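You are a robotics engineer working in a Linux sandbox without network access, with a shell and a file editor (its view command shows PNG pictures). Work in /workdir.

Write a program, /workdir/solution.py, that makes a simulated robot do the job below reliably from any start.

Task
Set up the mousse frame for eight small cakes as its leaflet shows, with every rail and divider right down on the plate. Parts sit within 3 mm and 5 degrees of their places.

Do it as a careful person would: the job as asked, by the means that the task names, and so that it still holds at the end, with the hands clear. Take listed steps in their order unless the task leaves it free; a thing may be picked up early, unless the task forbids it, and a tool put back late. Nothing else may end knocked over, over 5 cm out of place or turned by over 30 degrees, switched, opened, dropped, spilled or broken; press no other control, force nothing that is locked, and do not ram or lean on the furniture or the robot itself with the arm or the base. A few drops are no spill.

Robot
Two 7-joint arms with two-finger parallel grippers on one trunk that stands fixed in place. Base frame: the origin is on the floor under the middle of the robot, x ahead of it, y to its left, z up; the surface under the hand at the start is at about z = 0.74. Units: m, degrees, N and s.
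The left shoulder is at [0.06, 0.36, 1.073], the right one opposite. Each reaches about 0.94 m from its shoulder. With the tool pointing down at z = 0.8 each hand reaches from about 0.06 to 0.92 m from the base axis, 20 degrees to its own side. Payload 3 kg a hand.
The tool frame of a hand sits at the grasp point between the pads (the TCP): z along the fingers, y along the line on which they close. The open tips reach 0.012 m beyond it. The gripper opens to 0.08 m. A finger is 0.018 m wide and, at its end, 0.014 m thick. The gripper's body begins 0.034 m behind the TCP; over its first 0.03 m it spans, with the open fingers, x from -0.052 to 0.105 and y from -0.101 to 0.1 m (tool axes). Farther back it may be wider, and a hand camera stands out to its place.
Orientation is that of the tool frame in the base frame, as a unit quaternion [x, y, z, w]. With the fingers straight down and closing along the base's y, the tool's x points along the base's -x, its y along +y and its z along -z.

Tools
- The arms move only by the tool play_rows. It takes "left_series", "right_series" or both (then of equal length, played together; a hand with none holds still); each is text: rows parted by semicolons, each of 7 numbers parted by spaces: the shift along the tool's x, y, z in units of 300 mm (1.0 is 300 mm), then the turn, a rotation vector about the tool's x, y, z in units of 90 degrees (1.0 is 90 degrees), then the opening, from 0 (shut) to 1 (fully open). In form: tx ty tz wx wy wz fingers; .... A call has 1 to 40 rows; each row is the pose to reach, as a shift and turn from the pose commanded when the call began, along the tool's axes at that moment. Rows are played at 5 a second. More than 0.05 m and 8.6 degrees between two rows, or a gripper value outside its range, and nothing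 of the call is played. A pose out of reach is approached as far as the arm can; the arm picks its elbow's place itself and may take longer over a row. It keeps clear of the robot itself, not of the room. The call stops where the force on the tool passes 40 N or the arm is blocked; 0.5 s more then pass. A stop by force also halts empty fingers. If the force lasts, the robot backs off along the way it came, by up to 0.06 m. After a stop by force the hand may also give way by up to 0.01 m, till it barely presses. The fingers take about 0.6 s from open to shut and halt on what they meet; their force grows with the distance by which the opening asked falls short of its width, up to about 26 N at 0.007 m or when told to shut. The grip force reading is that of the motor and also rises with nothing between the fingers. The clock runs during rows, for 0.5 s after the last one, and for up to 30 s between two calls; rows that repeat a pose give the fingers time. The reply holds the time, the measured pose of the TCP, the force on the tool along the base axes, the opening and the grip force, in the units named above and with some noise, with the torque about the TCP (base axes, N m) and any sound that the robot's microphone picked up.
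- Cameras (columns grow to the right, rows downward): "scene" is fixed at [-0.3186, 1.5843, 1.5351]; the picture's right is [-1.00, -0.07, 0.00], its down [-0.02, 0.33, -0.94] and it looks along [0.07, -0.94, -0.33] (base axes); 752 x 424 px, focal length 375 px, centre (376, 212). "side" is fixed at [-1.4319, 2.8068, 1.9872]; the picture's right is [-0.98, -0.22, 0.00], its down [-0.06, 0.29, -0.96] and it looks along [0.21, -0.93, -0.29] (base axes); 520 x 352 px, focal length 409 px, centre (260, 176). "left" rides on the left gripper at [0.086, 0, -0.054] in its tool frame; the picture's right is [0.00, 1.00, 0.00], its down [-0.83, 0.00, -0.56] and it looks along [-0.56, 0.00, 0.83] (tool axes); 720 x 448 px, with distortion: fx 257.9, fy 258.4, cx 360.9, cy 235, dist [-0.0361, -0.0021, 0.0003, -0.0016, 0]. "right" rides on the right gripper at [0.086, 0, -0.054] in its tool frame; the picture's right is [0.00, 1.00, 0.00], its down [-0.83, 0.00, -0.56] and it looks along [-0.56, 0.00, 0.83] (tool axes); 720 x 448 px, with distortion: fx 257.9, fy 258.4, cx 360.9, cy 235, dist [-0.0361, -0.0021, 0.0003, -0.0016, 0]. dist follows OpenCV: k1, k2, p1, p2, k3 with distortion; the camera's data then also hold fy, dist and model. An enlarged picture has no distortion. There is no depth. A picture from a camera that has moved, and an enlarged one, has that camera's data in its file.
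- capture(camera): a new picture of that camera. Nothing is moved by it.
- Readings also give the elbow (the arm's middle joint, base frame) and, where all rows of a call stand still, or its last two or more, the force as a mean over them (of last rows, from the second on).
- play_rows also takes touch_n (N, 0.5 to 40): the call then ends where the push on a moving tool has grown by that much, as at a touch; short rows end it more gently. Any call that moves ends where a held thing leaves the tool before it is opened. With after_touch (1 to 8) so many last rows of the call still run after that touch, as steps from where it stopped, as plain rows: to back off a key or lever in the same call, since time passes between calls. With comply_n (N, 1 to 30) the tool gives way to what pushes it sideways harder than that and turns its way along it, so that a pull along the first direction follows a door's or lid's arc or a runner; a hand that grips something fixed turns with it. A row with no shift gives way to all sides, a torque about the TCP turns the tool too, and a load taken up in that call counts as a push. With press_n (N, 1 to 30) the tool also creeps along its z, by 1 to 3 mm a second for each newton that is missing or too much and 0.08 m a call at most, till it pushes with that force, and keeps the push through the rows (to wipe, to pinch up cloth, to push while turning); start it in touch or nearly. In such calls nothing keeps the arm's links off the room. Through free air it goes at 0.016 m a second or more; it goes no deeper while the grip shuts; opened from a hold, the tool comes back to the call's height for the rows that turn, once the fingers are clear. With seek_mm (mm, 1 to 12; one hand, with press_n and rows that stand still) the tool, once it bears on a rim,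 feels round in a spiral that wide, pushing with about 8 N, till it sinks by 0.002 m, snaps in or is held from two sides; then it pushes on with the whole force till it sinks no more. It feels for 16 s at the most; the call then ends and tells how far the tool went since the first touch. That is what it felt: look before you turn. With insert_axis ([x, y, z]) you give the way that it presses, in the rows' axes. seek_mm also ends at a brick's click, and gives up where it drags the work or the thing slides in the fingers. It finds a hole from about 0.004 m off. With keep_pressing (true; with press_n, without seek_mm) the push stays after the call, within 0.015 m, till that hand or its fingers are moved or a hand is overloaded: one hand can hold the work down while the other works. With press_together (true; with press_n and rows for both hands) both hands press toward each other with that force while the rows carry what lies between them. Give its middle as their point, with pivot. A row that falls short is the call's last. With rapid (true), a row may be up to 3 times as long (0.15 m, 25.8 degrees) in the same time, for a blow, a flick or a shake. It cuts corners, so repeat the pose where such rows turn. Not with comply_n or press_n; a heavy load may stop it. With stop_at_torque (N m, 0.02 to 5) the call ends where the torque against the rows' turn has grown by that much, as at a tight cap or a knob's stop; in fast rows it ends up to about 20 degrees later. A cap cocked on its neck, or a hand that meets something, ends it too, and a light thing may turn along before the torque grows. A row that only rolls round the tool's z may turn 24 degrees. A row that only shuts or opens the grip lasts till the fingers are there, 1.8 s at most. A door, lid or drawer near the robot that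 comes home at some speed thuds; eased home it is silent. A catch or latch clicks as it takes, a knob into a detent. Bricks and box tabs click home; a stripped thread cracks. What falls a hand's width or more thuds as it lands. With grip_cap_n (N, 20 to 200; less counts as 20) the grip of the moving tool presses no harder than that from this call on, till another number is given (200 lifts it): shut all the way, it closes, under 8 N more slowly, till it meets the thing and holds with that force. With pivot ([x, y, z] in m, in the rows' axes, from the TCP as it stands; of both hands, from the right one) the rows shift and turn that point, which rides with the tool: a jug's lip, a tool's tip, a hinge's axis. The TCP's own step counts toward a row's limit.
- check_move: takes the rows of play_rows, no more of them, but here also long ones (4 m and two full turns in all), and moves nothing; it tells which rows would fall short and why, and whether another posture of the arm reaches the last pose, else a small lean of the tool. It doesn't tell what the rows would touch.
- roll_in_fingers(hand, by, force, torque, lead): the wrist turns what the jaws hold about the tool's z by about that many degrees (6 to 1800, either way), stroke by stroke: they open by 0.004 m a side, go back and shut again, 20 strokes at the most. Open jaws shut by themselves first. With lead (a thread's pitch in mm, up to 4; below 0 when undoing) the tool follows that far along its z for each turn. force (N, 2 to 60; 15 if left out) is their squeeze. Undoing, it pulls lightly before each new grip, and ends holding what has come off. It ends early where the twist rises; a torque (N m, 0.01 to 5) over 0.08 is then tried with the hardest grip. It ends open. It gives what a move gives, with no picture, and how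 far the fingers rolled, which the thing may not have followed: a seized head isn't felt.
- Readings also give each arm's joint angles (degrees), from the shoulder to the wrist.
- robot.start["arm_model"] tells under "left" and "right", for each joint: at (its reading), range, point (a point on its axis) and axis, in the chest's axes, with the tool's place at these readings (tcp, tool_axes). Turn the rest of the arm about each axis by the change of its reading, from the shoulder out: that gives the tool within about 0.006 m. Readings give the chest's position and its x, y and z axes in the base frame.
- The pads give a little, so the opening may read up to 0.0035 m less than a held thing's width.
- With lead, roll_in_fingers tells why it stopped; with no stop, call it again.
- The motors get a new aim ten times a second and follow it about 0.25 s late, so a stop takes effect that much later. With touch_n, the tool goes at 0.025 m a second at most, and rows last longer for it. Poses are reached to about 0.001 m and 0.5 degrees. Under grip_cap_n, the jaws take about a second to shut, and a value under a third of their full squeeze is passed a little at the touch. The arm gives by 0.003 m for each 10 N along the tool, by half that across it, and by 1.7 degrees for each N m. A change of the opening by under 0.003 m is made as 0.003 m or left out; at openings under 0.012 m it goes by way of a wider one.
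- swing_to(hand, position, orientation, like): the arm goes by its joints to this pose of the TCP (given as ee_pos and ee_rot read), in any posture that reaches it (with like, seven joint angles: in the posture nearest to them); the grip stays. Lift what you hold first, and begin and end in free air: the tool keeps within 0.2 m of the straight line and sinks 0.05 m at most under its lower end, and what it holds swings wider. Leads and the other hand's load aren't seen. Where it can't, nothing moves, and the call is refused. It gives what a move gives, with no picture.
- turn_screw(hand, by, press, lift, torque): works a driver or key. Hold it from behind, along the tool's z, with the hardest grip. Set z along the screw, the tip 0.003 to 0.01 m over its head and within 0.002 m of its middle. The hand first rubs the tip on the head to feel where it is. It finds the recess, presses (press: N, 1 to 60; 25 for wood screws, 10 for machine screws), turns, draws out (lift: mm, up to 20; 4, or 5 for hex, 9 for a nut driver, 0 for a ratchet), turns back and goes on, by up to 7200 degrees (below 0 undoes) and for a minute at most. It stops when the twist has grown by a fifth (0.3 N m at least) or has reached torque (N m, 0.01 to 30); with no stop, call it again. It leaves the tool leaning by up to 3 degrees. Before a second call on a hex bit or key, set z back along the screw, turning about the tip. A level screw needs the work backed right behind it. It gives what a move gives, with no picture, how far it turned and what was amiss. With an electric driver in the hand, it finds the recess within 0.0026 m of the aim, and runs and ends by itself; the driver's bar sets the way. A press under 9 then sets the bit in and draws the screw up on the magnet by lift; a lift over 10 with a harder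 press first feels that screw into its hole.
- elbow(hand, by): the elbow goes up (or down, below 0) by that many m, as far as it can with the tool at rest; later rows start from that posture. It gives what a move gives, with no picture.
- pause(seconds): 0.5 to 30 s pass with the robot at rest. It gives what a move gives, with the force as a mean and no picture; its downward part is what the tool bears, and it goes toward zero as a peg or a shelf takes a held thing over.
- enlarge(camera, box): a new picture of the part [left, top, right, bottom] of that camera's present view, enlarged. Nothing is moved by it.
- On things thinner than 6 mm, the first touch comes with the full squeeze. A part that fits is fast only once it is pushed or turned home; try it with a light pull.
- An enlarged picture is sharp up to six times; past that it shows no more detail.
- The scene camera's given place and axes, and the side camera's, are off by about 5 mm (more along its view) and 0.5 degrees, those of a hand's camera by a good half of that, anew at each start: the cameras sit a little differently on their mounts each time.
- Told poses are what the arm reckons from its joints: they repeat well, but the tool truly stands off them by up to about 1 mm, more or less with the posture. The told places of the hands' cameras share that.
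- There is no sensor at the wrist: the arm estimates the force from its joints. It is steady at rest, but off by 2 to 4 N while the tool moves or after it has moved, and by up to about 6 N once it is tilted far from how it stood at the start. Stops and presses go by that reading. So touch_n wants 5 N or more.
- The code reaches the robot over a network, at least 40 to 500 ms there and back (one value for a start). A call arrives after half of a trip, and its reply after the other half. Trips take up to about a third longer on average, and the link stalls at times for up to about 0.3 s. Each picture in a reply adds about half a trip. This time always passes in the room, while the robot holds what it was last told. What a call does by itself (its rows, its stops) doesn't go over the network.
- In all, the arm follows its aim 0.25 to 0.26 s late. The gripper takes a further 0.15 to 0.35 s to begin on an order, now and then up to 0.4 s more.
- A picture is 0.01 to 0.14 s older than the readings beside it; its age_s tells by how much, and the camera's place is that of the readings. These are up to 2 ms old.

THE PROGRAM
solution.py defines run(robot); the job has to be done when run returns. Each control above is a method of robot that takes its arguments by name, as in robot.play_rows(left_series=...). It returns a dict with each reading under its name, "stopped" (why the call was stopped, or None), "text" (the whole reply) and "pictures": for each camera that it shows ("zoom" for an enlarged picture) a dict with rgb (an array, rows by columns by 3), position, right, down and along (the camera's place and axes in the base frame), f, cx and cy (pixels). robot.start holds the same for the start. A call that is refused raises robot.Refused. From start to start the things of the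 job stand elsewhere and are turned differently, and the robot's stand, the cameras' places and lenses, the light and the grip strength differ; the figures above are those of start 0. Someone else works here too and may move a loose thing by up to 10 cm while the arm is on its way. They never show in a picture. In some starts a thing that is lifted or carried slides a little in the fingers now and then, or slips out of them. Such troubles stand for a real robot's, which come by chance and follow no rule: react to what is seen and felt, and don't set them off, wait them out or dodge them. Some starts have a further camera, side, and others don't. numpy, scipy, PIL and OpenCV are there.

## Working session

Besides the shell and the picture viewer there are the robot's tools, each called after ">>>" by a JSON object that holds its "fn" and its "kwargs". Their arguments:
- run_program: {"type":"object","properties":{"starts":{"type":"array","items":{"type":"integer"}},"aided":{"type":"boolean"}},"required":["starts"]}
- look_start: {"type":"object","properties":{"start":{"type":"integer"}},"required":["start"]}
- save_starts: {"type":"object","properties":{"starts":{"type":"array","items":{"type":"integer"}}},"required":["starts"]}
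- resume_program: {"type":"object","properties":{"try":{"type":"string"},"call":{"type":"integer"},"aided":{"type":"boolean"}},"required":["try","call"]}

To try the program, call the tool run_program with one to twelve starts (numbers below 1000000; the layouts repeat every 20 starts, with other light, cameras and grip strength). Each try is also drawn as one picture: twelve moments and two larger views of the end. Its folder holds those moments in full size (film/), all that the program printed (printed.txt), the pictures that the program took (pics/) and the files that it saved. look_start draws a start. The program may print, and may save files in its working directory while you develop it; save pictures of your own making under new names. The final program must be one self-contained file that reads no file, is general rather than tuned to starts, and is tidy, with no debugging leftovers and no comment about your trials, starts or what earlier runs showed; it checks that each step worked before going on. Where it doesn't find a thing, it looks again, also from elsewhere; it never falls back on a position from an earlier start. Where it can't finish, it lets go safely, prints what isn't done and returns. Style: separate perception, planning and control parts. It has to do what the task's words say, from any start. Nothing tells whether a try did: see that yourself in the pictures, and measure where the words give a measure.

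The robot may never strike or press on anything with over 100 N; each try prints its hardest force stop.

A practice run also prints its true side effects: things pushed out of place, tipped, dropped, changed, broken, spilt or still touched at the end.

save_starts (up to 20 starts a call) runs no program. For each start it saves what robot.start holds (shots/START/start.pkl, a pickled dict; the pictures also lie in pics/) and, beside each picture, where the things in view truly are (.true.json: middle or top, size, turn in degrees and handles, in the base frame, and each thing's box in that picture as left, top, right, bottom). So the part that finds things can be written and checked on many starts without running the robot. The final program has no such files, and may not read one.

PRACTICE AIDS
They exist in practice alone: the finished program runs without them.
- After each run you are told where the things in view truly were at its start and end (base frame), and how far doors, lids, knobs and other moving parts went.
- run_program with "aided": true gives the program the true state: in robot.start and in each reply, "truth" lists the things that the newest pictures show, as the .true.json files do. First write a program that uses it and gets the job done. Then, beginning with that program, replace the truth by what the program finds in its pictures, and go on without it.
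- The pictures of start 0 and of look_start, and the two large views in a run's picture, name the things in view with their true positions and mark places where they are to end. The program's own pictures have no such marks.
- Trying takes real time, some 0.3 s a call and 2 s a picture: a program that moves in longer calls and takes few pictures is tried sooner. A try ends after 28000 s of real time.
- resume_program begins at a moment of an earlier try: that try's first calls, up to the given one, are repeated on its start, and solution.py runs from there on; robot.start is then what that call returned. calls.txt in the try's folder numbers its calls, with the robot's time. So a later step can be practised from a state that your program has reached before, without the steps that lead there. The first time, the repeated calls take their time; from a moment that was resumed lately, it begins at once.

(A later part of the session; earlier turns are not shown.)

View /workdir/dev/m0.png

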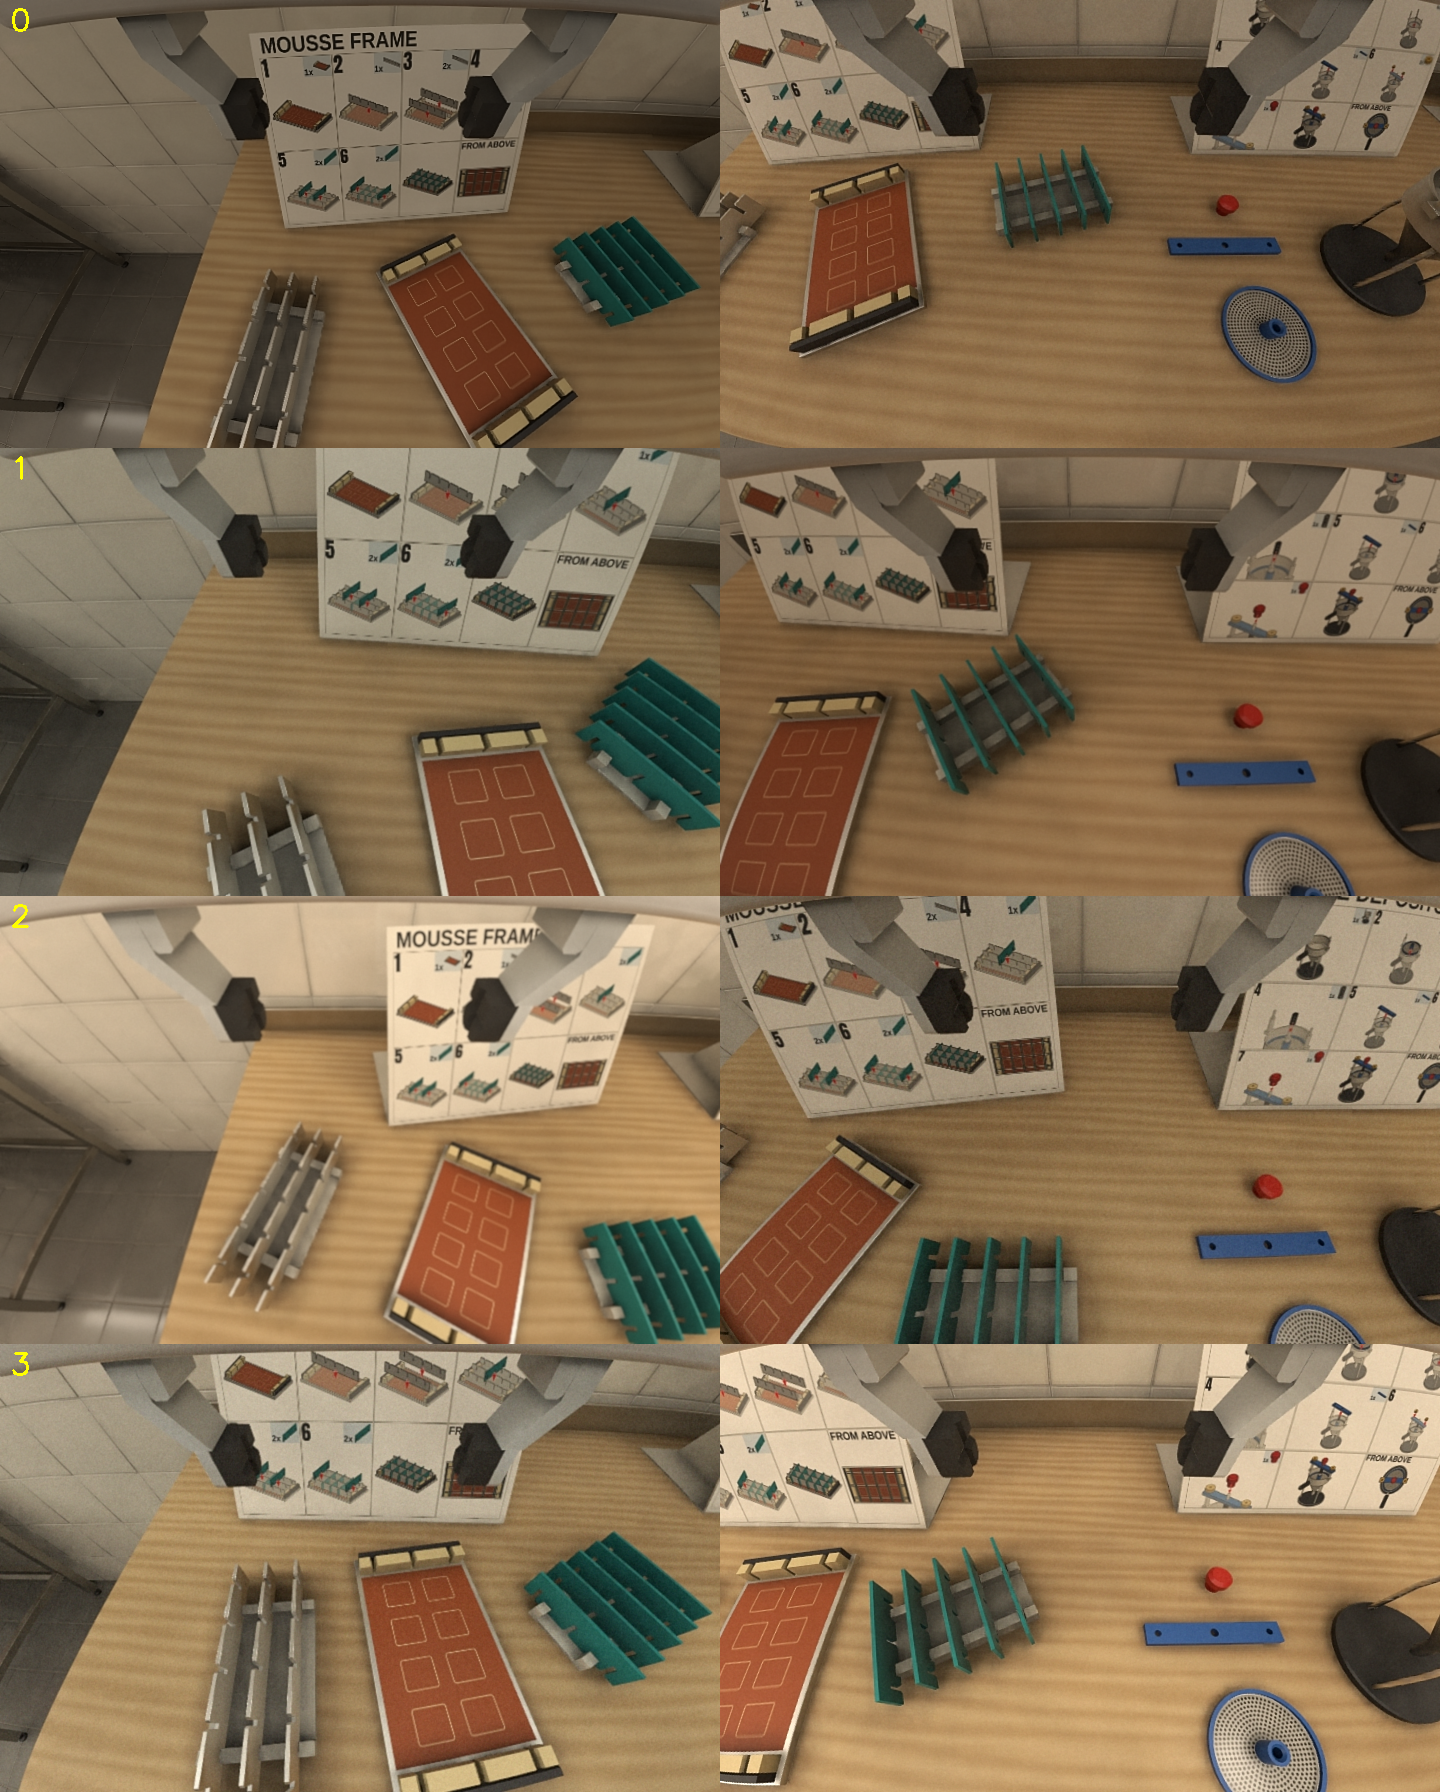

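View /workdir/dev/m16.png

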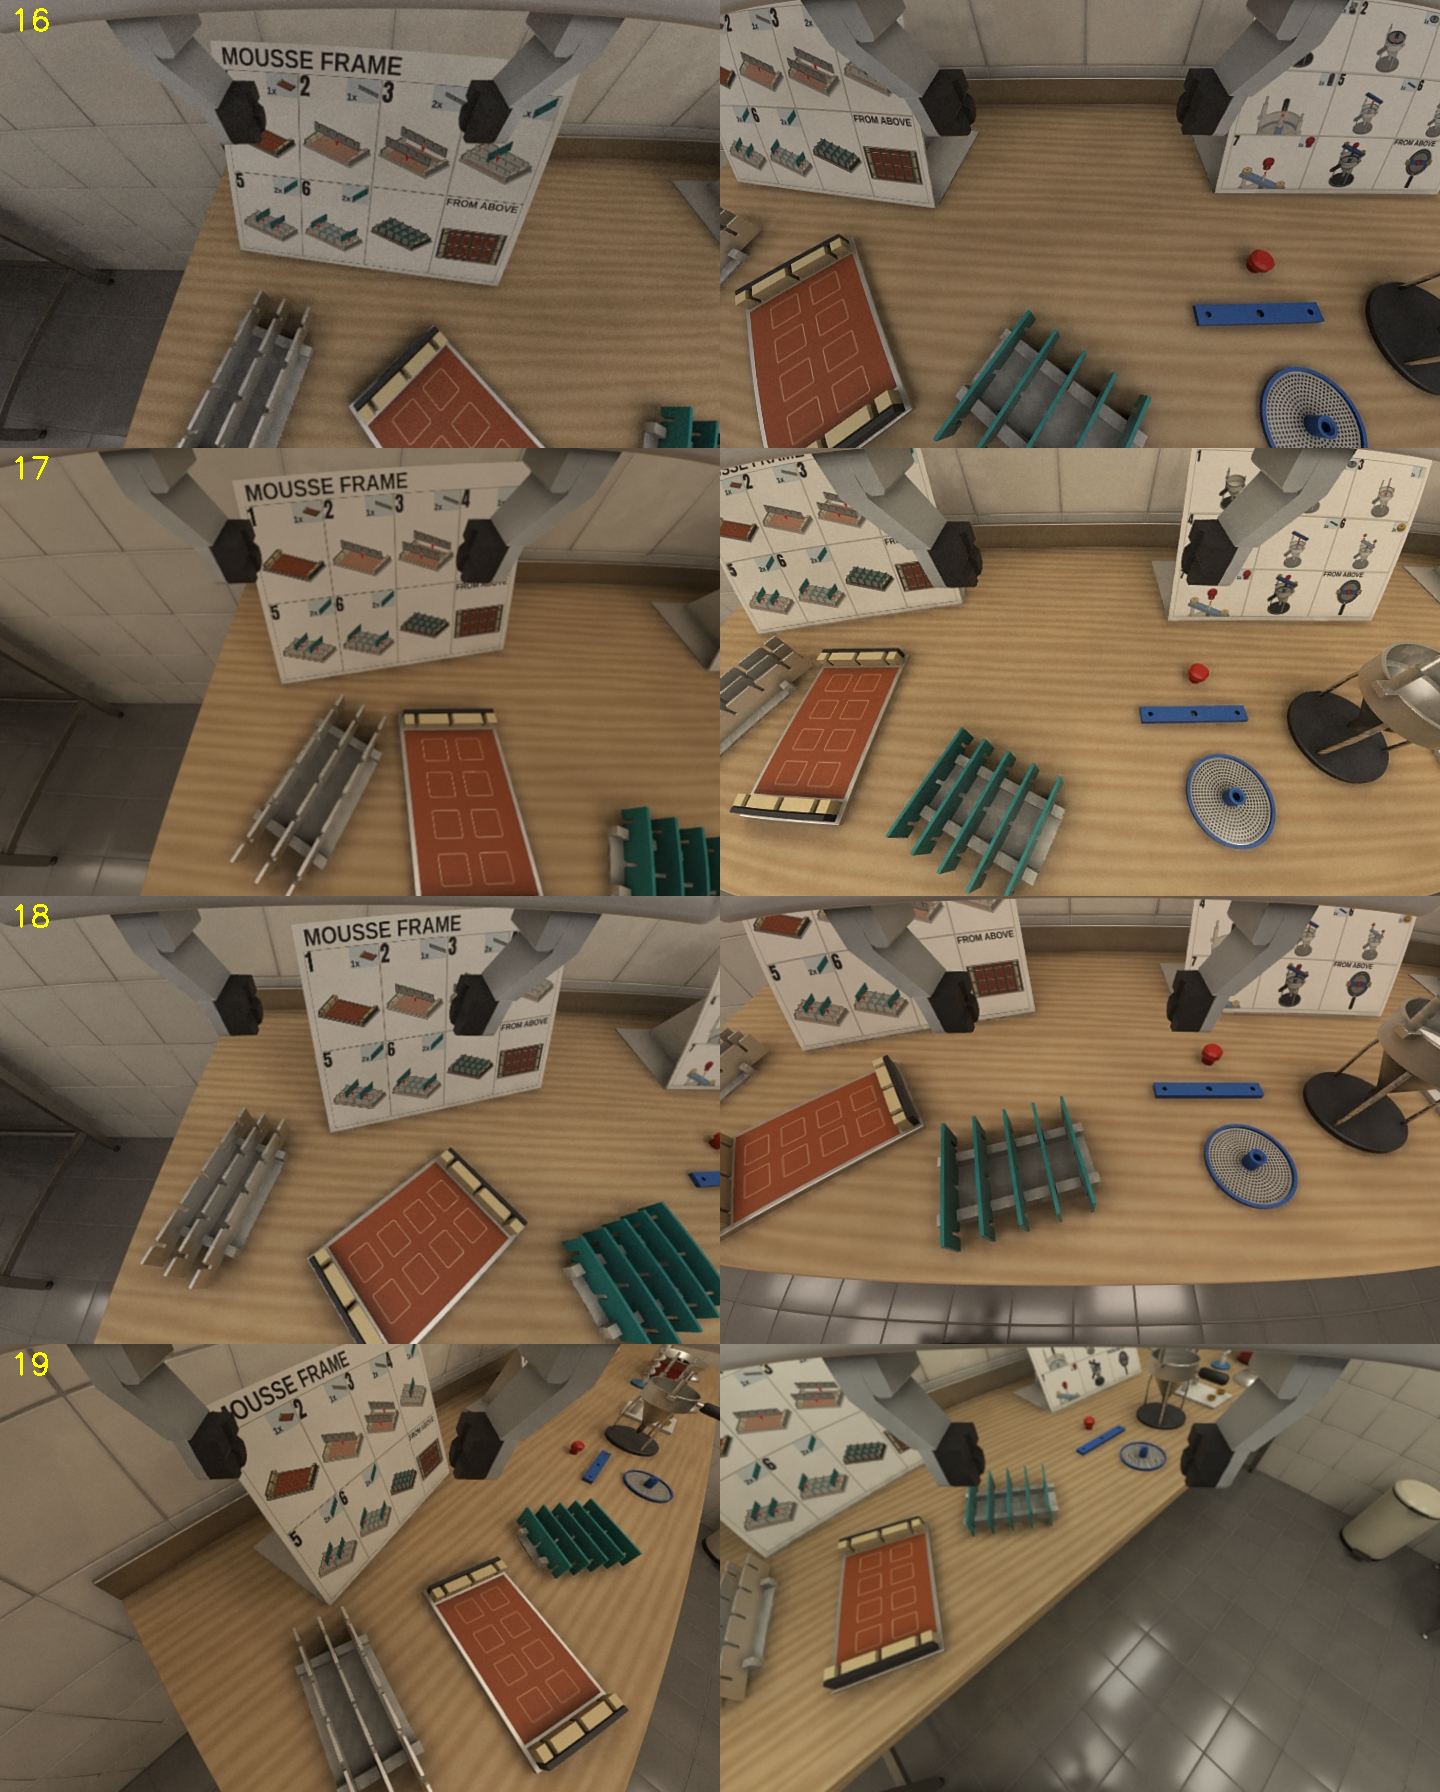

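```bash
cd /workdir && cat > dev/base.py <<'EOF'
import numpy as np, cv2, pickle
from scipy.spatial.transform import Rotation as Rot

def down(yaw, pitch=0.0):
    """tool down; camera looks toward heading yaw (deg). pitch>0 tips fingers toward heading."""
    R0 = np.array([[-1.,0,0],[0,1,0],[0,0,-1]])
    return Rot.from_euler('z',yaw,degrees=True).as_matrix() @ Rot.from_euler('y',-pitch,degrees=True).as_matrix() @ R0

class Arm:
    def __init__(s, robot, side):
        s.r=robot; s.side=side; s.open=1.0; s.take(robot.start)
    def take(s, rep):
        s.rep=rep
        s.p=np.array(rep[s.side+'_ee_pos']); s.R=Rot.from_quat(rep[s.side+'_ee_rot']).as_matrix()
    def rows(s, wps, step=0.045, ang=8.0):
        out=[]; p0,R0=s.p,s.R
        for p,R,o in wps:
            rv=Rot.from_matrix(R0.T@R).as_rotvec()
            n=max(1,int(np.ceil(max(np.linalg.norm(p-p0)/step, np.degrees(np.linalg.norm(rv))/ang))))
            for i in range(1,n+1):
                pi=p0+(p-p0)*i/n; Ri=R0@Rot.from_rotvec(rv*i/n).as_matrix()
                out.append((pi,Ri,o))
            p0,R0=p,R
        return out
    def text(s, rows):
        t=[]
        for p,R,o in rows:
            d=s.R.T@(p-s.p)/0.3; w=Rot.from_matrix(s.R.T@R).as_rotvec(degrees=True)/90
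            t.append(' '.join('%.5f'%v for v in [*d,*w,o]))
        return '; '.join(t)
    def go(s,p,R=None,o=None,step=0.045,**kw):
        R=s.R if R is None else R
        if o is not None: s.open=o
        rows=s.rows([(np.array(p,float),R,s.open)],step)
        rep=s.r.play_rows(**{s.side+'_series':s.text(rows)},**kw)
        s.take(rep)
        return rep
EOF
cat dev/base.py > solution.py && cat >> solution.py <<'EOF'

def run(robot):
    L=Arm(robot,'left'); R=Arm(robot,'right')
    print(robot.start.get('truth'))
    rep=L.go([0.66,0.13,1.0],down(0,25))
    print(rep['text']); print(rep.keys(), rep['pictures'].keys())
    rep=robot.capture(camera='left'); print(rep['text'])
    rep=L.go([0.60,0.13,1.05],down(0,0))
    rep=robot.enlarge(camera='left',box=[180,230,520,448]); print(rep['text']); print({k:(v if k!='rgb' else v.shape) for k,v in rep['pictures']['zoom'].items()})
    rep=L.go([0.66,0.12,0.88],down(0,10))
    print(rep['text'])
    rep=L.go([0.57,0.05,0.88],down(25,-30))
    print(rep['text'])
    rep=L.go([0.57,0.05,0.83],down(25,0))
    print(rep['text'])
    rep=L.go([0.53,0.32,0.88],down(-9,-30))
    print(rep['text'])
    rep=L.go([0.53,0.32,0.83],down(-99,0))
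    print(rep['text'])
    rep=R.go([0.658,-0.225,0.88],down(16,-30))
    print(rep['text'])
    rep=R.go([0.658,-0.225,0.83],down(-74,0))
    print(rep['text'])
EOF
```

```text
(no output)
```

>>> {"fn": "run_program", "kwargs": {"starts": [0], "aided": true}}

```text
start 0: the program ran to its end; ended at 21 s after 11 calls; force stops 0; side effects: none; picture: runs/002_start0/film.png
truly, at the start (base frame, m): mousse frame plate middle [0.575, 0.051, 0.754], turned -155.0 degrees; long silver rail middle [0.535, 0.354, 0.766], turned -9.0 degrees; long silver rail middle [0.529, 0.319, 0.766], turned -9.0 degrees; long silver rail middle [0.524, 0.283, 0.766], turned -9.0 degrees; teal divider middle [0.638, -0.156, 0.766], turned 16.0 degrees; teal divider middle [0.648, -0.191, 0.766], turned 16.0 degrees; teal divider middle [0.658, -0.225, 0.766], turned 16.0 degrees; teal divider middle [0.668, -0.26, 0.766], turned 16.0 degrees; teal divider middle [0.678, -0.294, 0.766], turned 16.0 degrees; short drying rack middle [0.658, -0.225, 0.749], turned -74.0 degrees; blue bridge bar middle [0.575, -0.48, 0.744], turned -90.0 degrees; strainer disc middle [0.46, -0.5, 0.752], turned -90.0 degrees; long drying rack middle [0.529, 0.319, 0.749], turned -99.0 degrees; frame leaflet middle [0.86, 0.136, 0.873], turned -85.0 degrees; red knob middle [0.64, -0.5, 0.754], turned 90.0 degrees
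truly, at the end (base frame, m): mousse frame plate middle [0.564, 0.117, 0.754], turned -155.0 degrees; long silver rail middle [0.535, 0.354, 0.766], turned -9.0 degrees; long silver rail middle [0.529, 0.319, 0.766], turned -9.0 degrees; long silver rail middle [0.524, 0.283, 0.766], turned -9.0 degrees; teal divider middle [0.638, -0.156, 0.766], turned 16.0 degrees; teal divider middle [0.648, -0.191, 0.766], turned 16.0 degrees; teal divider middle [0.658, -0.225, 0.766], turned 16.0 degrees; teal divider middle [0.668, -0.26, 0.766], turned 16.0 degrees; teal divider middle [0.678, -0.294, 0.766], turned 16.0 degrees; short drying rack middle [0.658, -0.225, 0.749], turned -74.0 degrees; long drying rack middle [0.529, 0.319, 0.749], turned -99.0 degrees; blue bridge bar middle [0.575, -0.48, 0.744], turned -90.0 degrees; red knob middle [0.64, -0.5, 0.754], turned 90.0 degrees; strainer disc middle [0.46, -0.5, 0.752], turned -90.0 degrees; frame leaflet middle [0.86, 0.136, 0.873], turned -85.0 degrees
out the tool's z of: [240.0, -120.0]
chest position: [0.0, -0.0001, 1.0729]
chest axes: [[1.0, 0.0001, 0.0], [-0.0001, 1.0, 0.0002], [0.0, -0.0002, 1.0]]
time_s: 14.3
left_ee_pos: [0.5302, 0.3201, 0.8297]
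left_ee_rot: [0.761, 0.649, 0.003, -0.004]
left_wrist_force: [-1.2, 0.2, 1.7]
left_ft_torque: [0.04, -0.11, 0.02]
left_finger_gap: 0.08
left_finger_force: 0.1
left_joint angles: [-12.9, 15.2, 16.2, 142.5, -11.9, 23.4, -85.5]
left_elbow: [0.2201, 0.373, 1.3569]
right_ee_pos: [0.4881, -0.2734, 1.0289]
right_ee_rot: [-0.001, 1.0, 0.0, 0.0]
right_wrist_force: [0.6, -0.1, -0.6]
right_ft_torque: [-0.09, 0.0, -0.02]
right_finger_gap: 0.08
right_finger_force: 0.0
right_joint angles: [5.8, -16.2, 5.6, 142.8, 2.0, 53.4, 9.8]
right_elbow: [0.0498, -0.3531, 1.3989]
left joints allow a turn about the tool's z of: [160.0, -260.0]
chest position: [0.0, -0.0, 1.0729]
chest axes: [[1.0, 0.0, 0.0], [0.0, 1.0, 0.0001], [0.0, -0.0001, 1.0]]
time_s: 16.9
left_ee_pos: [0.5303, 0.3201, 0.8298]
left_ee_rot: [0.76, 0.65, 0.003, -0.004]
left_wrist_force: [-1.4, 0.4, 0.0]
left_ft_torque: [-0.12, -0.04, 0.03]
left_finger_gap: 0.08
left_finger_force: 0.1
left_joint angles: [-12.8, 15.2, 16.1, 142.4, -11.8, 23.6, -85.3]
left_elbow: [0.2201, 0.373, 1.3569]
right_ee_pos: [0.6573, -0.2254, 0.8805]
right_ee_rot: [-0.135, 0.956, -0.034, -0.257]
right_wrist_force: [2.2, -4.3, 1.1]
right_ft_torque: [0.44, 0.23, -0.18]
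right_finger_gap: 0.08
right_finger_force: 0.0
right_joint angles: [8.4, 42.9, 6.2, 81.1, -5.0, 86.4, -0.3]
right_elbow: [0.3312, -0.311, 1.2491]
right joints allow a turn about the tool's z of: [130.0, -230.0]
chest position: [0.0, 0.0001, 1.0729]
chest axes: [[1.0, 0.0, 0.0], [0.0, 1.0, 0.0], [0.0, 0.0, 1.0]]
time_s: 20.7
left_ee_pos: [0.5303, 0.3202, 0.8298]
left_ee_rot: [0.76, 0.65, 0.003, -0.004]
left_wrist_force: [-2.1, 0.6, -0.5]
left_ft_torque: [-0.06, -0.13, 0.0]
left_finger_gap: 0.08
left_finger_force: 0.0
left_joint angles: [-12.9, 15.2, 16.1, 142.4, -11.8, 23.5, -85.3]
left_elbow: [0.2201, 0.373, 1.3569]
right_ee_pos: [0.6579, -0.2255, 0.8295]
right_ee_rot: [0.6, 0.8, 0.001, 0.002]
right_wrist_force: [-0.7, -0.5, 1.0]
right_ft_torque: [-0.11, -0.12, -0.01]
right_finger_gap: 0.08
right_finger_force: 0.1
right_joint angles: [22.1, 31.6, -9.5, 113.2, 8.4, 35.7, 80.9]
right_elbow: [0.2831, -0.2839, 1.2988]
right joints allow a turn about the tool's z of: [70.0, -330.0]
chest position: [0.0, 0.0001, 1.0729]
chest axes: [[1.0, 0.0, 0.0], [0.0, 1.0, 0.0], [0.0, 0.0, 1.0]]
```

```bash
cd /workdir && ls -R runs/002_start0 && cat runs/002_start0/calls.txt | cut -c1-200 && head -60 runs/002_start0/printed.txt | cut -c1-400 && cat runs/002_start0/pics/*zoom*.json
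```

```text
runs/002_start0:
calls.txt
film
film.png
pics
printed.txt
solution.py

runs/002_start0/film:
00_0s.png
01_0s.png
02_6s.png
03_6s.png
04_6s.png
05_11s.png
06_11s.png
07_17s.png
08_17s.png
09_17s.png
10_21s.png
11_21s.png

runs/002_start0/pics:
000_left.json
000_left.png
000_right.json
000_right.png
000_scene.json
000_scene.png
000_side.json
000_side.png
002_left.json
002_left.png
004_zoom.json
004_zoom.png
1 1.6 s play_rows
2 1.8 s capture
3 3.4 s play_rows
4 3.6 s enlarge
5 5.5 s play_rows
6 7.4 s play_rows
7 9.1 s play_rows
8 11.2 s play_rows
9 14.3 s play_rows
10 16.9 s play_rows
11 20.7 s play_rows
[{'name': 'mousse frame plate', 'centre': [0.575, 0.051, 0.754], 'size': [0.264, 0.152, 0.029], 'yaw': -155.0, 'tilt': 0, 'foot_top_z': [0.74, 0.769]}, {'name': 'long silver rail', 'centre': [0.535, 0.354, 0.766], 'size': [0.24, 0.004, 0.04], 'yaw': -9.0, 'tilt': 0, 'foot_top_z': [0.746, 0.786]}, {'name': 'long silver rail', 'centre': [0.529, 0.319, 0.766], 'size': [0.24, 0.004, 0.04], 'yaw': -9.0
time_s: 1.6
left_ee_pos: [0.6605, 0.1293, 1.0003]
left_ee_rot: [-0.001, 0.976, 0.003, 0.216]
left_wrist_force: [-1.2, 0.0, 0.0]
left_ft_torque: [0.02, -0.02, 0.07]
left_finger_gap: 0.08
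left_finger_force: 0.1
left_joint angles: [17.3, 12.5, 4.0, 120.8, -23.7, 25.1, 40.7]
left_elbow: [0.2, 0.3099, 1.3639]
right_ee_pos: [0.4881, -0.2733, 1.0291]
right_ee_rot: [-0.001, 1.0, 0.0, 0.0]
right_wrist_force: [-0.1, 0.0, -0.1]
right_ft_torque: [0.0, -0.04, -0.13]
right_finger_gap: 0.08
right_finger_force: 0.1
right_joint angles: [5.8, -16.2, 5.6, 142.8, 1.9, 53.4, 9.9]
right_elbow: [0.0498, -0.3531, 1.3989]
left joints allow a turn about the tool's z of: [260.0, -80.0]
chest position: [0.0001, 0.0001, 1.0729]
chest axes: [[1.0, -0.0001, -0.0001], [0.0001, 1.0, 0.0], [0.0001, 0.0, 1.0]]
dict_keys(['stopped', 'text', 'time_s', 'left_ee_pos', 'left_ee_rot', 'left_wrist_force', 'left_ft_torque', 'left_finger_gap', 'left_finger_force', 'left_joint angles', 'left_elbow', 'right_ee_pos', 'right_ee_rot', 'right_wrist_force', 'right_ft_torque', 'right_finger_gap', 'right_finger_force', 'right_joint angles', 'right_elbow', "left joints allow a turn about the tool's z of", 'chest position'
taken
1.97 times; it has an f, cx and cy of its own
{'position': array([0.5128, 0.1317, 1.1034]), 'right': array([ 0.0021,  1.    , -0.0047]), 'down': array([8.254e-01, 8.000e-04, 5.646e-01]), 'along': array([ 0.5646, -0.0051, -0.8254]), 'f': 508.7, 'cx': 381.5, 'cy': 9.9, 'age_s': 0.076, 'rgb': (450, 720, 3)}
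time_s: 5.5
left_ee_pos: [0.6587, 0.1195, 0.8801]
left_ee_rot: [0.001, 0.996, -0.001, 0.085]
left_wrist_force: [-1.5, 0.7, 0.2]
left_ft_torque: [-0.06, 0.01, -0.01]
left_finger_gap: 0.08
left_finger_force: 0.0
left_joint angles: [16.6, 27.6, 5.6, 113.0, -11.7, 30.9, 30.9]
left_elbow: [0.268, 0.2891, 1.315]
right_ee_pos: [0.4882, -0.2732, 1.029]
right_ee_rot: [-0.001, 1.0, 0.0, 0.0]
right_wrist_force: [0.1, -1.5, -1.2]
right_ft_torque: [0.09, -0.12, -0.18]
right_finger_gap: 0.08
right_finger_force: 0.1
right_joint angles: [5.8, -16.2, 5.6, 142.8, 1.9, 53.4, 9.9]
right_elbow: [0.0498, -0.3531, 1.3989]
left joints allow a turn about the tool's z of: [270.0, -130.0]
chest position: [0.0002, -0.0, 1.0729]
chest axes: [[1.0, -0.0001, -0.0002], [0.0001, 1.0, 0.0], [0.0002, 0.0, 1.0]]
time_s: 7.4
left_ee_pos: [0.5702, 0.05, 0.8801]
left_ee_rot: [-0.21, 0.943, -0.054, -0.251]
left_wrist_force: [1.0, 1.6, 0.1]
left_ft_torque: [-0.12, 0.19, -0.14]
left_finger_gap: 0.08
left_finger_force: 0.1
left_joint angles: [12.3, 33.8, 14.6, 99.9, 15.7, 67.6, 42.3]
left_elbow: [0.292, 0.2879, 1.291]
right_ee_pos: [0.4879, -0.2731, 1.0291]
right_ee_rot: [-0.001, 1.0, 0.0, 0.0]
right_wrist_force: [0.2, -1.3, -1.0]
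right_ft_torque: [0.08, -0.07, -0.17]
right_finger_gap: 0.08
right_finger_force: 0.0
{"position": [0.5128, 0.1317, 1.1034], "right": [0.0021, 1.0, -0.0047], "down": [0.8254, 0.0008, 0.5646], "along": [0.5646, -0.0051, -0.8254], "f": 508.7, "cx": 381.5, "cy": 9.9, "age_s": 0.076}
```

View /workdir/runs/002_start0/film.png

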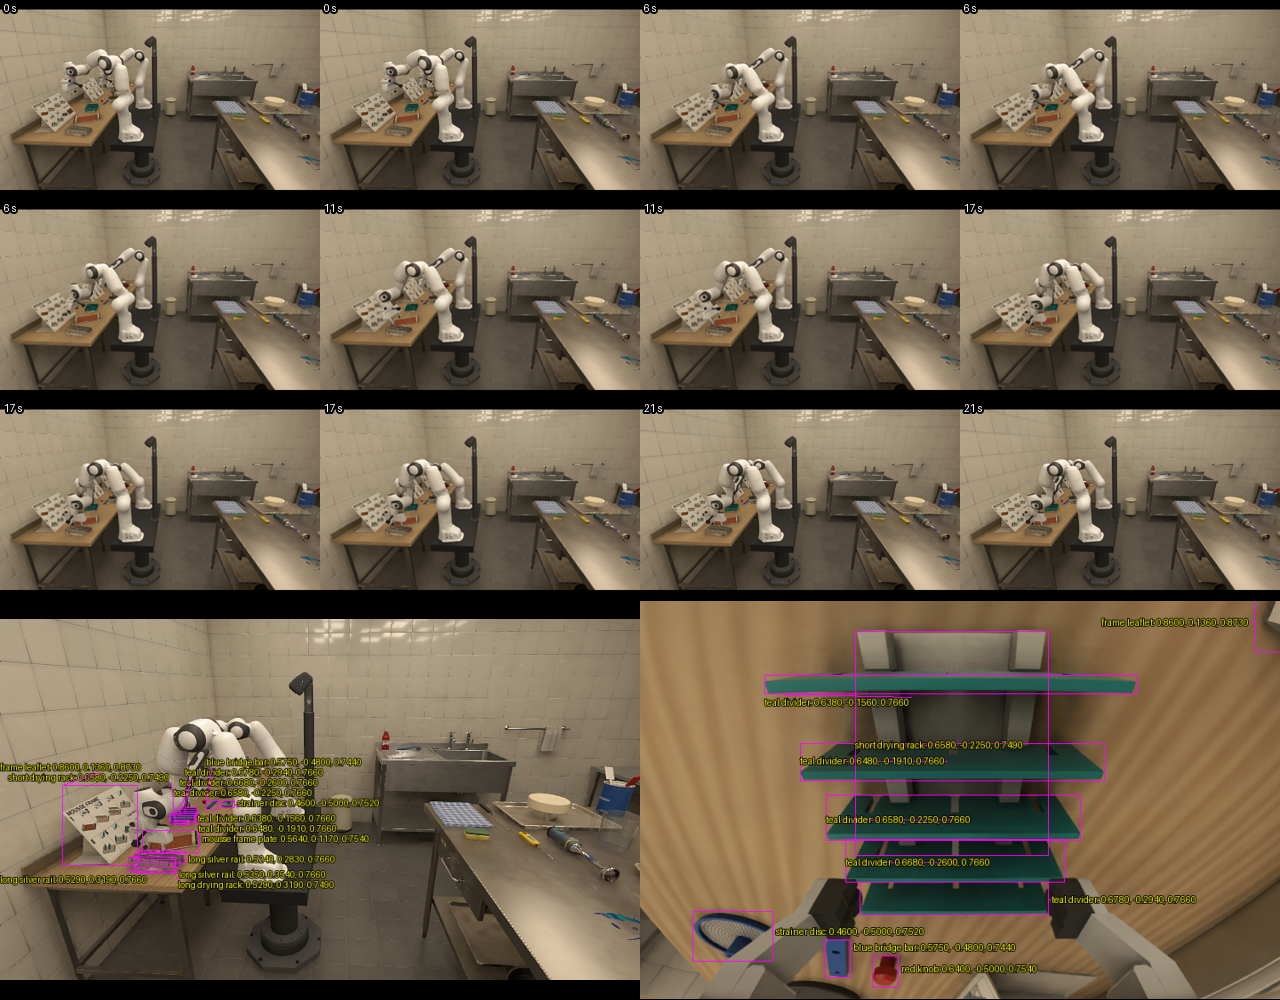

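```bash
cd /workdir && cat dev/base.py > solution.py && cat >> solution.py <<'EOF'

def run(robot):
    L=Arm(robot,'left'); R=Arm(robot,'right')
    def cap(c):
        rep=robot.capture(camera=c)
        print(rep.keys(), [ (t['name'],t['centre'],t['yaw']) for t in rep.get('truth',[]) if 'plate' in t['name']])
    rep=L.go([0.66,0.13,1.0],down(0,25))
    cap('left')
    rep=robot.enlarge(camera='left',box=[100,80,380,330])
    rep=robot.enlarge(camera='left',box=[340,80,620,330])
    rep=L.go([0.60,0.13,0.95],down(25,-30)); cap('left')
    rep=L.go([0.57,0.12,0.86],down(25,-30)); cap('left')
    rep=L.go([0.62,0.14,0.80],down(25,0)); cap('left')
    robot.enlarge(camera='left',box=[240,220,480,370])
    rep=L.go([0.64,0.15,0.81],down(25,-30)); cap('left')
    rep=L.go([0.57,0.12,0.86],down(-65,0)); cap('left')
    rep=L.go([0.53,0.32,0.88],down(-9,-30)); cap('left')
    rep=L.go([0.53,0.32,0.83],down(-99,0)); cap('left')
    rep=L.go([0.535,0.354,0.85],down(-9,0),o=0.35); cap('left')
    rep=L.go([0.535,0.354,0.775],down(-9,0),o=0.35); cap('left')
    rep=L.go([0.535,0.354,0.775],down(-9,0),o=0.0); print(rep['text']); cap('left')
    rep=L.go([0.535,0.354,0.90],down(-9,0),o=0.0); print(rep['text']); cap('left')
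    rep=L.go([0.5,0.1,0.90],down(0,0),o=0.0); print(rep['text']); cap('left')
    rep=R.go([0.5,-0.08,0.92],down(90,40)); cap('right')
    rep=R.go([0.5,-0.2,0.95],down(0,0));
    rep=R.go([0.658,-0.225,0.88],down(16,-30)); cap('right')
    rep=R.go([0.658,-0.225,0.83],down(-74,0)); cap('right')
EOF
```

```text
(no output)
```

>>> {"fn": "run_program", "kwargs": {"starts": [0], "aided": true}}

```text
start 0: the program ran to its end; ended at 43 s after 36 calls; force stops 0; side effects: mf rail0 is still touched; picture: runs/003_start0/film.png
truly, at the start (base frame, m): mousse frame plate middle [0.575, 0.051, 0.754], turned -155.0 degrees; long silver rail middle [0.535, 0.354, 0.766], turned -9.0 degrees; long silver rail middle [0.529, 0.319, 0.766], turned -9.0 degrees; long silver rail middle [0.524, 0.283, 0.766], turned -9.0 degrees; teal divider middle [0.638, -0.156, 0.766], turned 16.0 degrees; teal divider middle [0.648, -0.191, 0.766], turned 16.0 degrees; teal divider middle [0.658, -0.225, 0.766], turned 16.0 degrees; teal divider middle [0.668, -0.26, 0.766], turned 16.0 degrees; teal divider middle [0.678, -0.294, 0.766], turned 16.0 degrees; short drying rack middle [0.658, -0.225, 0.749], turned -74.0 degrees; blue bridge bar middle [0.575, -0.48, 0.744], turned -90.0 degrees; strainer disc middle [0.46, -0.5, 0.752], turned -90.0 degrees; long drying rack middle [0.529, 0.319, 0.749], turned -99.0 degrees; frame leaflet middle [0.86, 0.136, 0.873], turned -85.0 degrees; red knob middle [0.64, -0.5, 0.754], turned 90.0 degrees
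truly, at the end (base frame, m): mousse frame plate middle [0.575, 0.051, 0.754], turned -155.0 degrees; long silver rail middle [0.499, 0.1, 0.892], turned 0.0 degrees; long silver rail middle [0.529, 0.319, 0.766], turned -9.0 degrees; long silver rail middle [0.524, 0.283, 0.766], turned -9.0 degrees; teal divider middle [0.638, -0.156, 0.766], turned 16.0 degrees; teal divider middle [0.648, -0.191, 0.766], turned 16.0 degrees; teal divider middle [0.658, -0.225, 0.766], turned 16.0 degrees; teal divider middle [0.668, -0.26, 0.766], turned 16.0 degrees; teal divider middle [0.678, -0.294, 0.766], turned 16.0 degrees; short drying rack middle [0.658, -0.225, 0.749], turned -74.0 degrees; long drying rack middle [0.529, 0.319, 0.749], turned -99.0 degrees; blue bridge bar middle [0.575, -0.48, 0.744], turned -90.0 degrees; red knob middle [0.64, -0.5, 0.754], turned 90.0 degrees; strainer disc middle [0.46, -0.5, 0.752], turned -90.0 degrees; frame leaflet middle [0.86, 0.136, 0.873], turned -85.0 degrees
8, 1.9, 53.4, 9.8]
right_elbow: [0.0498, -0.3531, 1.3989]
left joints allow a turn about the tool's z of: [250.0, -170.0]
chest position: [0.0, 0.0001, 1.0729]
chest axes: [[1.0, 0.0, 0.0], [0.0, 1.0, 0.0], [0.0, 0.0, 1.0]]
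dict_keys(['stopped', 'text', 'taken', 'truth', 'pictures']) [('mousse frame plate', [0.575, 0.051, 0.754], -155.0)]
time_s: 27.9
left_ee_pos: [0.5354, 0.3545, 0.9005]
left_ee_rot: [0.078, 0.997, 0.0, -0.002]
left_wrist_force: [-0.7, -0.5, -1.0]
left_ft_torque: [0.08, -0.09, 0.11]
left_finger_gap: 0.0038
left_finger_force: 25.8
left_joint angles: [-4.3, 4.5, 4.9, 141.9, -0.6, 33.8, -7.9]
left_elbow: [0.167, 0.361, 1.382]
right_ee_pos: [0.4876, -0.2732, 1.0292]
right_ee_rot: [-0.001, 1.0, 0.0, -0.001]
right_wrist_force: [0.1, -1.4, 0.4]
right_ft_torque: [0.14, 0.04, -0.1]
right_finger_gap: 0.08
right_finger_force: 0.1
right_joint angles: [5.8, -16.2, 5.6, 142.8, 1.9, 53.4, 9.8]
right_elbow: [0.0498, -0.3531, 1.3989]
left joints allow a turn about the tool's z of: [200.0, -120.0]
chest position: [-0.0002, -0.0, 1.0729]
chest axes: [[1.0, 0.0001, 0.0002], [-0.0001, 1.0, 0.0001], [-0.0002, -0.0001, 1.0]]
dict_keys(['stopped', 'text', 'taken', 'truth', 'pictures']) [('mousse frame plate', [0.575, 0.051, 0.754], -155.0)]
time_s: 30.0
left_ee_pos: [0.4997, 0.0999, 0.9009]
left_ee_rot: [0.003, 1.0, -0.002, 0.0]
left_wrist_force: [0.1, 1.1, -1.6]
left_ft_torque: [-0.06, 0.09, -0.03]
left_finger_gap: 0.0038
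left_finger_force: 25.4
left_joint angles: [13.8, 9.6, 16.6, 135.1, -4.5, 35.7, 33.5]
left_elbow: [0.1811, 0.3061, 1.371]
right_ee_pos: [0.4878, -0.2732, 1.0292]
right_ee_rot: [-0.001, 1.0, 0.0, 0.0]
right_wrist_force: [0.7, -1.0, 1.0]
right_ft_torque: [-0.03, 0.06, 0.0]
right_finger_gap: 0.08
right_finger_force: 0.1
right_joint angles: [5.8, -16.2, 5.6, 142.8, 1.9, 53.4, 9.8]
right_elbow: [0.0498, -0.3531, 1.3989]
left joints allow a turn about the tool's z of: [280.0, -90.0]
chest position: [0.0, 0.0003, 1.0729]
chest axes: [[1.0, 0.0, 0.0], [0.0, 1.0, -0.0002], [0.0, 0.0002, 1.0]]
dict_keys(['stopped', 'text', 'taken', 'truth', 'pictures']) [('mousse frame plate', [0.575, 0.051, 0.754], -155.0)]
dict_keys(['stopped', 'text', 'taken', 'truth', 'pictures']) [('mousse frame plate', [0.575, 0.051, 0.754], -155.0)]
dict_keys(['stopped', 'text', 'taken', 'truth', 'pictures']) [('mousse frame plate', [0.575, 0.051, 0.754], -155.0)]
dict_keys(['stopped', 'text', 'taken', 'truth', 'pictures']) [('mousse frame plate', [0.575, 0.051, 0.754], -155.0)]
```

```bash
cd /workdir && ls runs/003_start0/pics/*.png && cat > dev/mont.py <<'EOF'
import sys, cv2, numpy as np
# usage: mont.py out cols scale files...
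out=sys.argv[1]; cols=int(sys.argv[2]); sc=float(sys.argv[3]); fs=sys.argv[4:]
ims=[]
for f in fs:
    im=cv2.imread(f)
    if 'left' in f or 'right' in f or 'zoom' in f: im=im[::-1,::-1].copy()
    im=cv2.resize(im,None,fx=sc,fy=sc,interpolation=cv2.INTER_AREA if sc<1 else cv2.INTER_CUBIC)
    cv2.putText(im,f.split('/')[-1][:-4],(5,20),0,0.6,(0,255,255),2)
    ims.append(im)
h=max(i.shape[0] for i in ims); w=max(i.shape[1] for i in ims)
rows=(len(ims)+cols-1)//cols
M=np.zeros((rows*h,cols*w,3),np.uint8)
for k,im in enumerate(ims):
    M[k//cols*h:k//cols*h+im.shape[0],k%cols*w:k%cols*w+im.shape[1]]=im
cv2.imwrite(out,M)
EOF
P=runs/003_start0/pics; python3 dev/mont.py dev/a.png 2 1.3 $P/003_zoom.png $P/004_zoom.png; python3 dev/mont.py dev/b.png 2 1 $P/006_left.png $P/008_left.png $P/010_left.png $P/011_zoom.png $P/013_left.png $P/015_left.png
```

```text
runs/003_start0/pics/000_left.png
runs/003_start0/pics/000_right.png
runs/003_start0/pics/000_scene.png
runs/003_start0/pics/000_side.png
runs/003_start0/pics/002_left.png
runs/003_start0/pics/003_zoom.png
runs/003_start0/pics/004_zoom.png
runs/003_start0/pics/006_left.png
runs/003_start0/pics/009_left.png
runs/003_start0/pics/011_left.png
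runs/003_start0/pics/012_zoom.png
runs/003_start0/pics/015_left.png
runs/003_start0/pics/017_left.png
runs/003_start0/pics/020_left.png
runs/003_start0/pics/022_left.png
runs/003_start0/pics/025_left.png
runs/003_start0/pics/027_left.png
runs/003_start0/pics/029_left.png
runs/003_start0/pics/031_left.png
runs/003_start0/pics/034_left.png
runs/003_start0/pics/036_right.png
runs/003_start0/pics/040_right.png
runs/003_start0/pics/043_right.png[ WARN:0@0.015] global loadsave.cpp:275 findDecoder imread_('runs/003_start0/pics/008_left.png'): can't open/read file: check file path/integrity
Traceback (most recent call last):
  File "/workdir/dev/mont.py", line 7, in <module>
    if 'left' in f or 'right' in f or 'zoom' in f: im=im[::-1,::-1].copy()
                                                      ~~^^^^^^^^^^^
TypeError: 'NoneType' object is not subscriptable
```

View /workdir/dev/a.png

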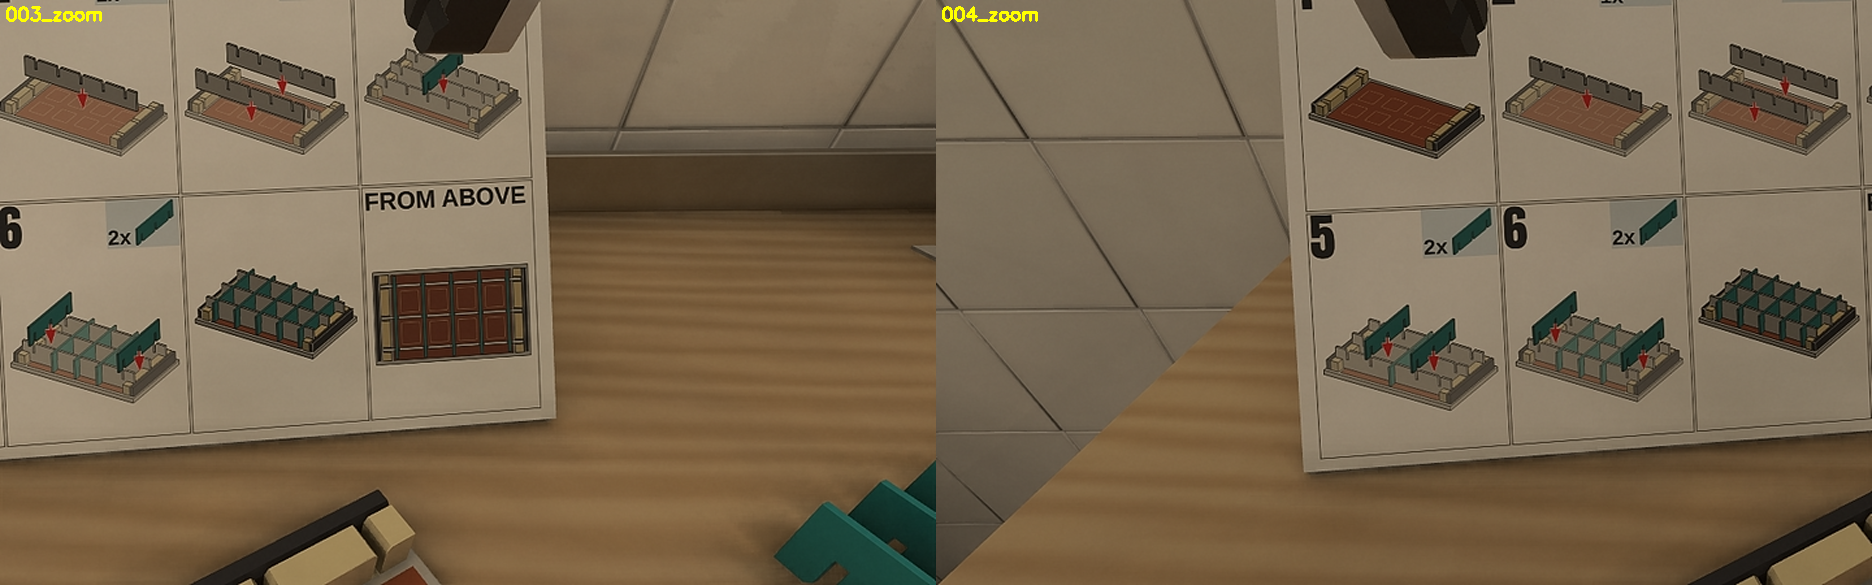

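View /workdir/dev/b.png

```text
The path /workdir/dev/b.png does not exist. Please provide a valid path.
```

```bash
cd /workdir && P=runs/003_start0/pics; python3 dev/mont.py dev/b.png 2 1.2 $P/006_left.png $P/009_left.png $P/011_left.png $P/012_zoom.png $P/015_left.png $P/017_left.png;  python3 dev/mont.py dev/c.png 2 1.2 $P/020_left.png $P/022_left.png $P/025_left.png $P/029_left.png $P/034_left.png $P/036_right.png $P/040_right.png $P/043_right.png
```

```text
(no output)
```

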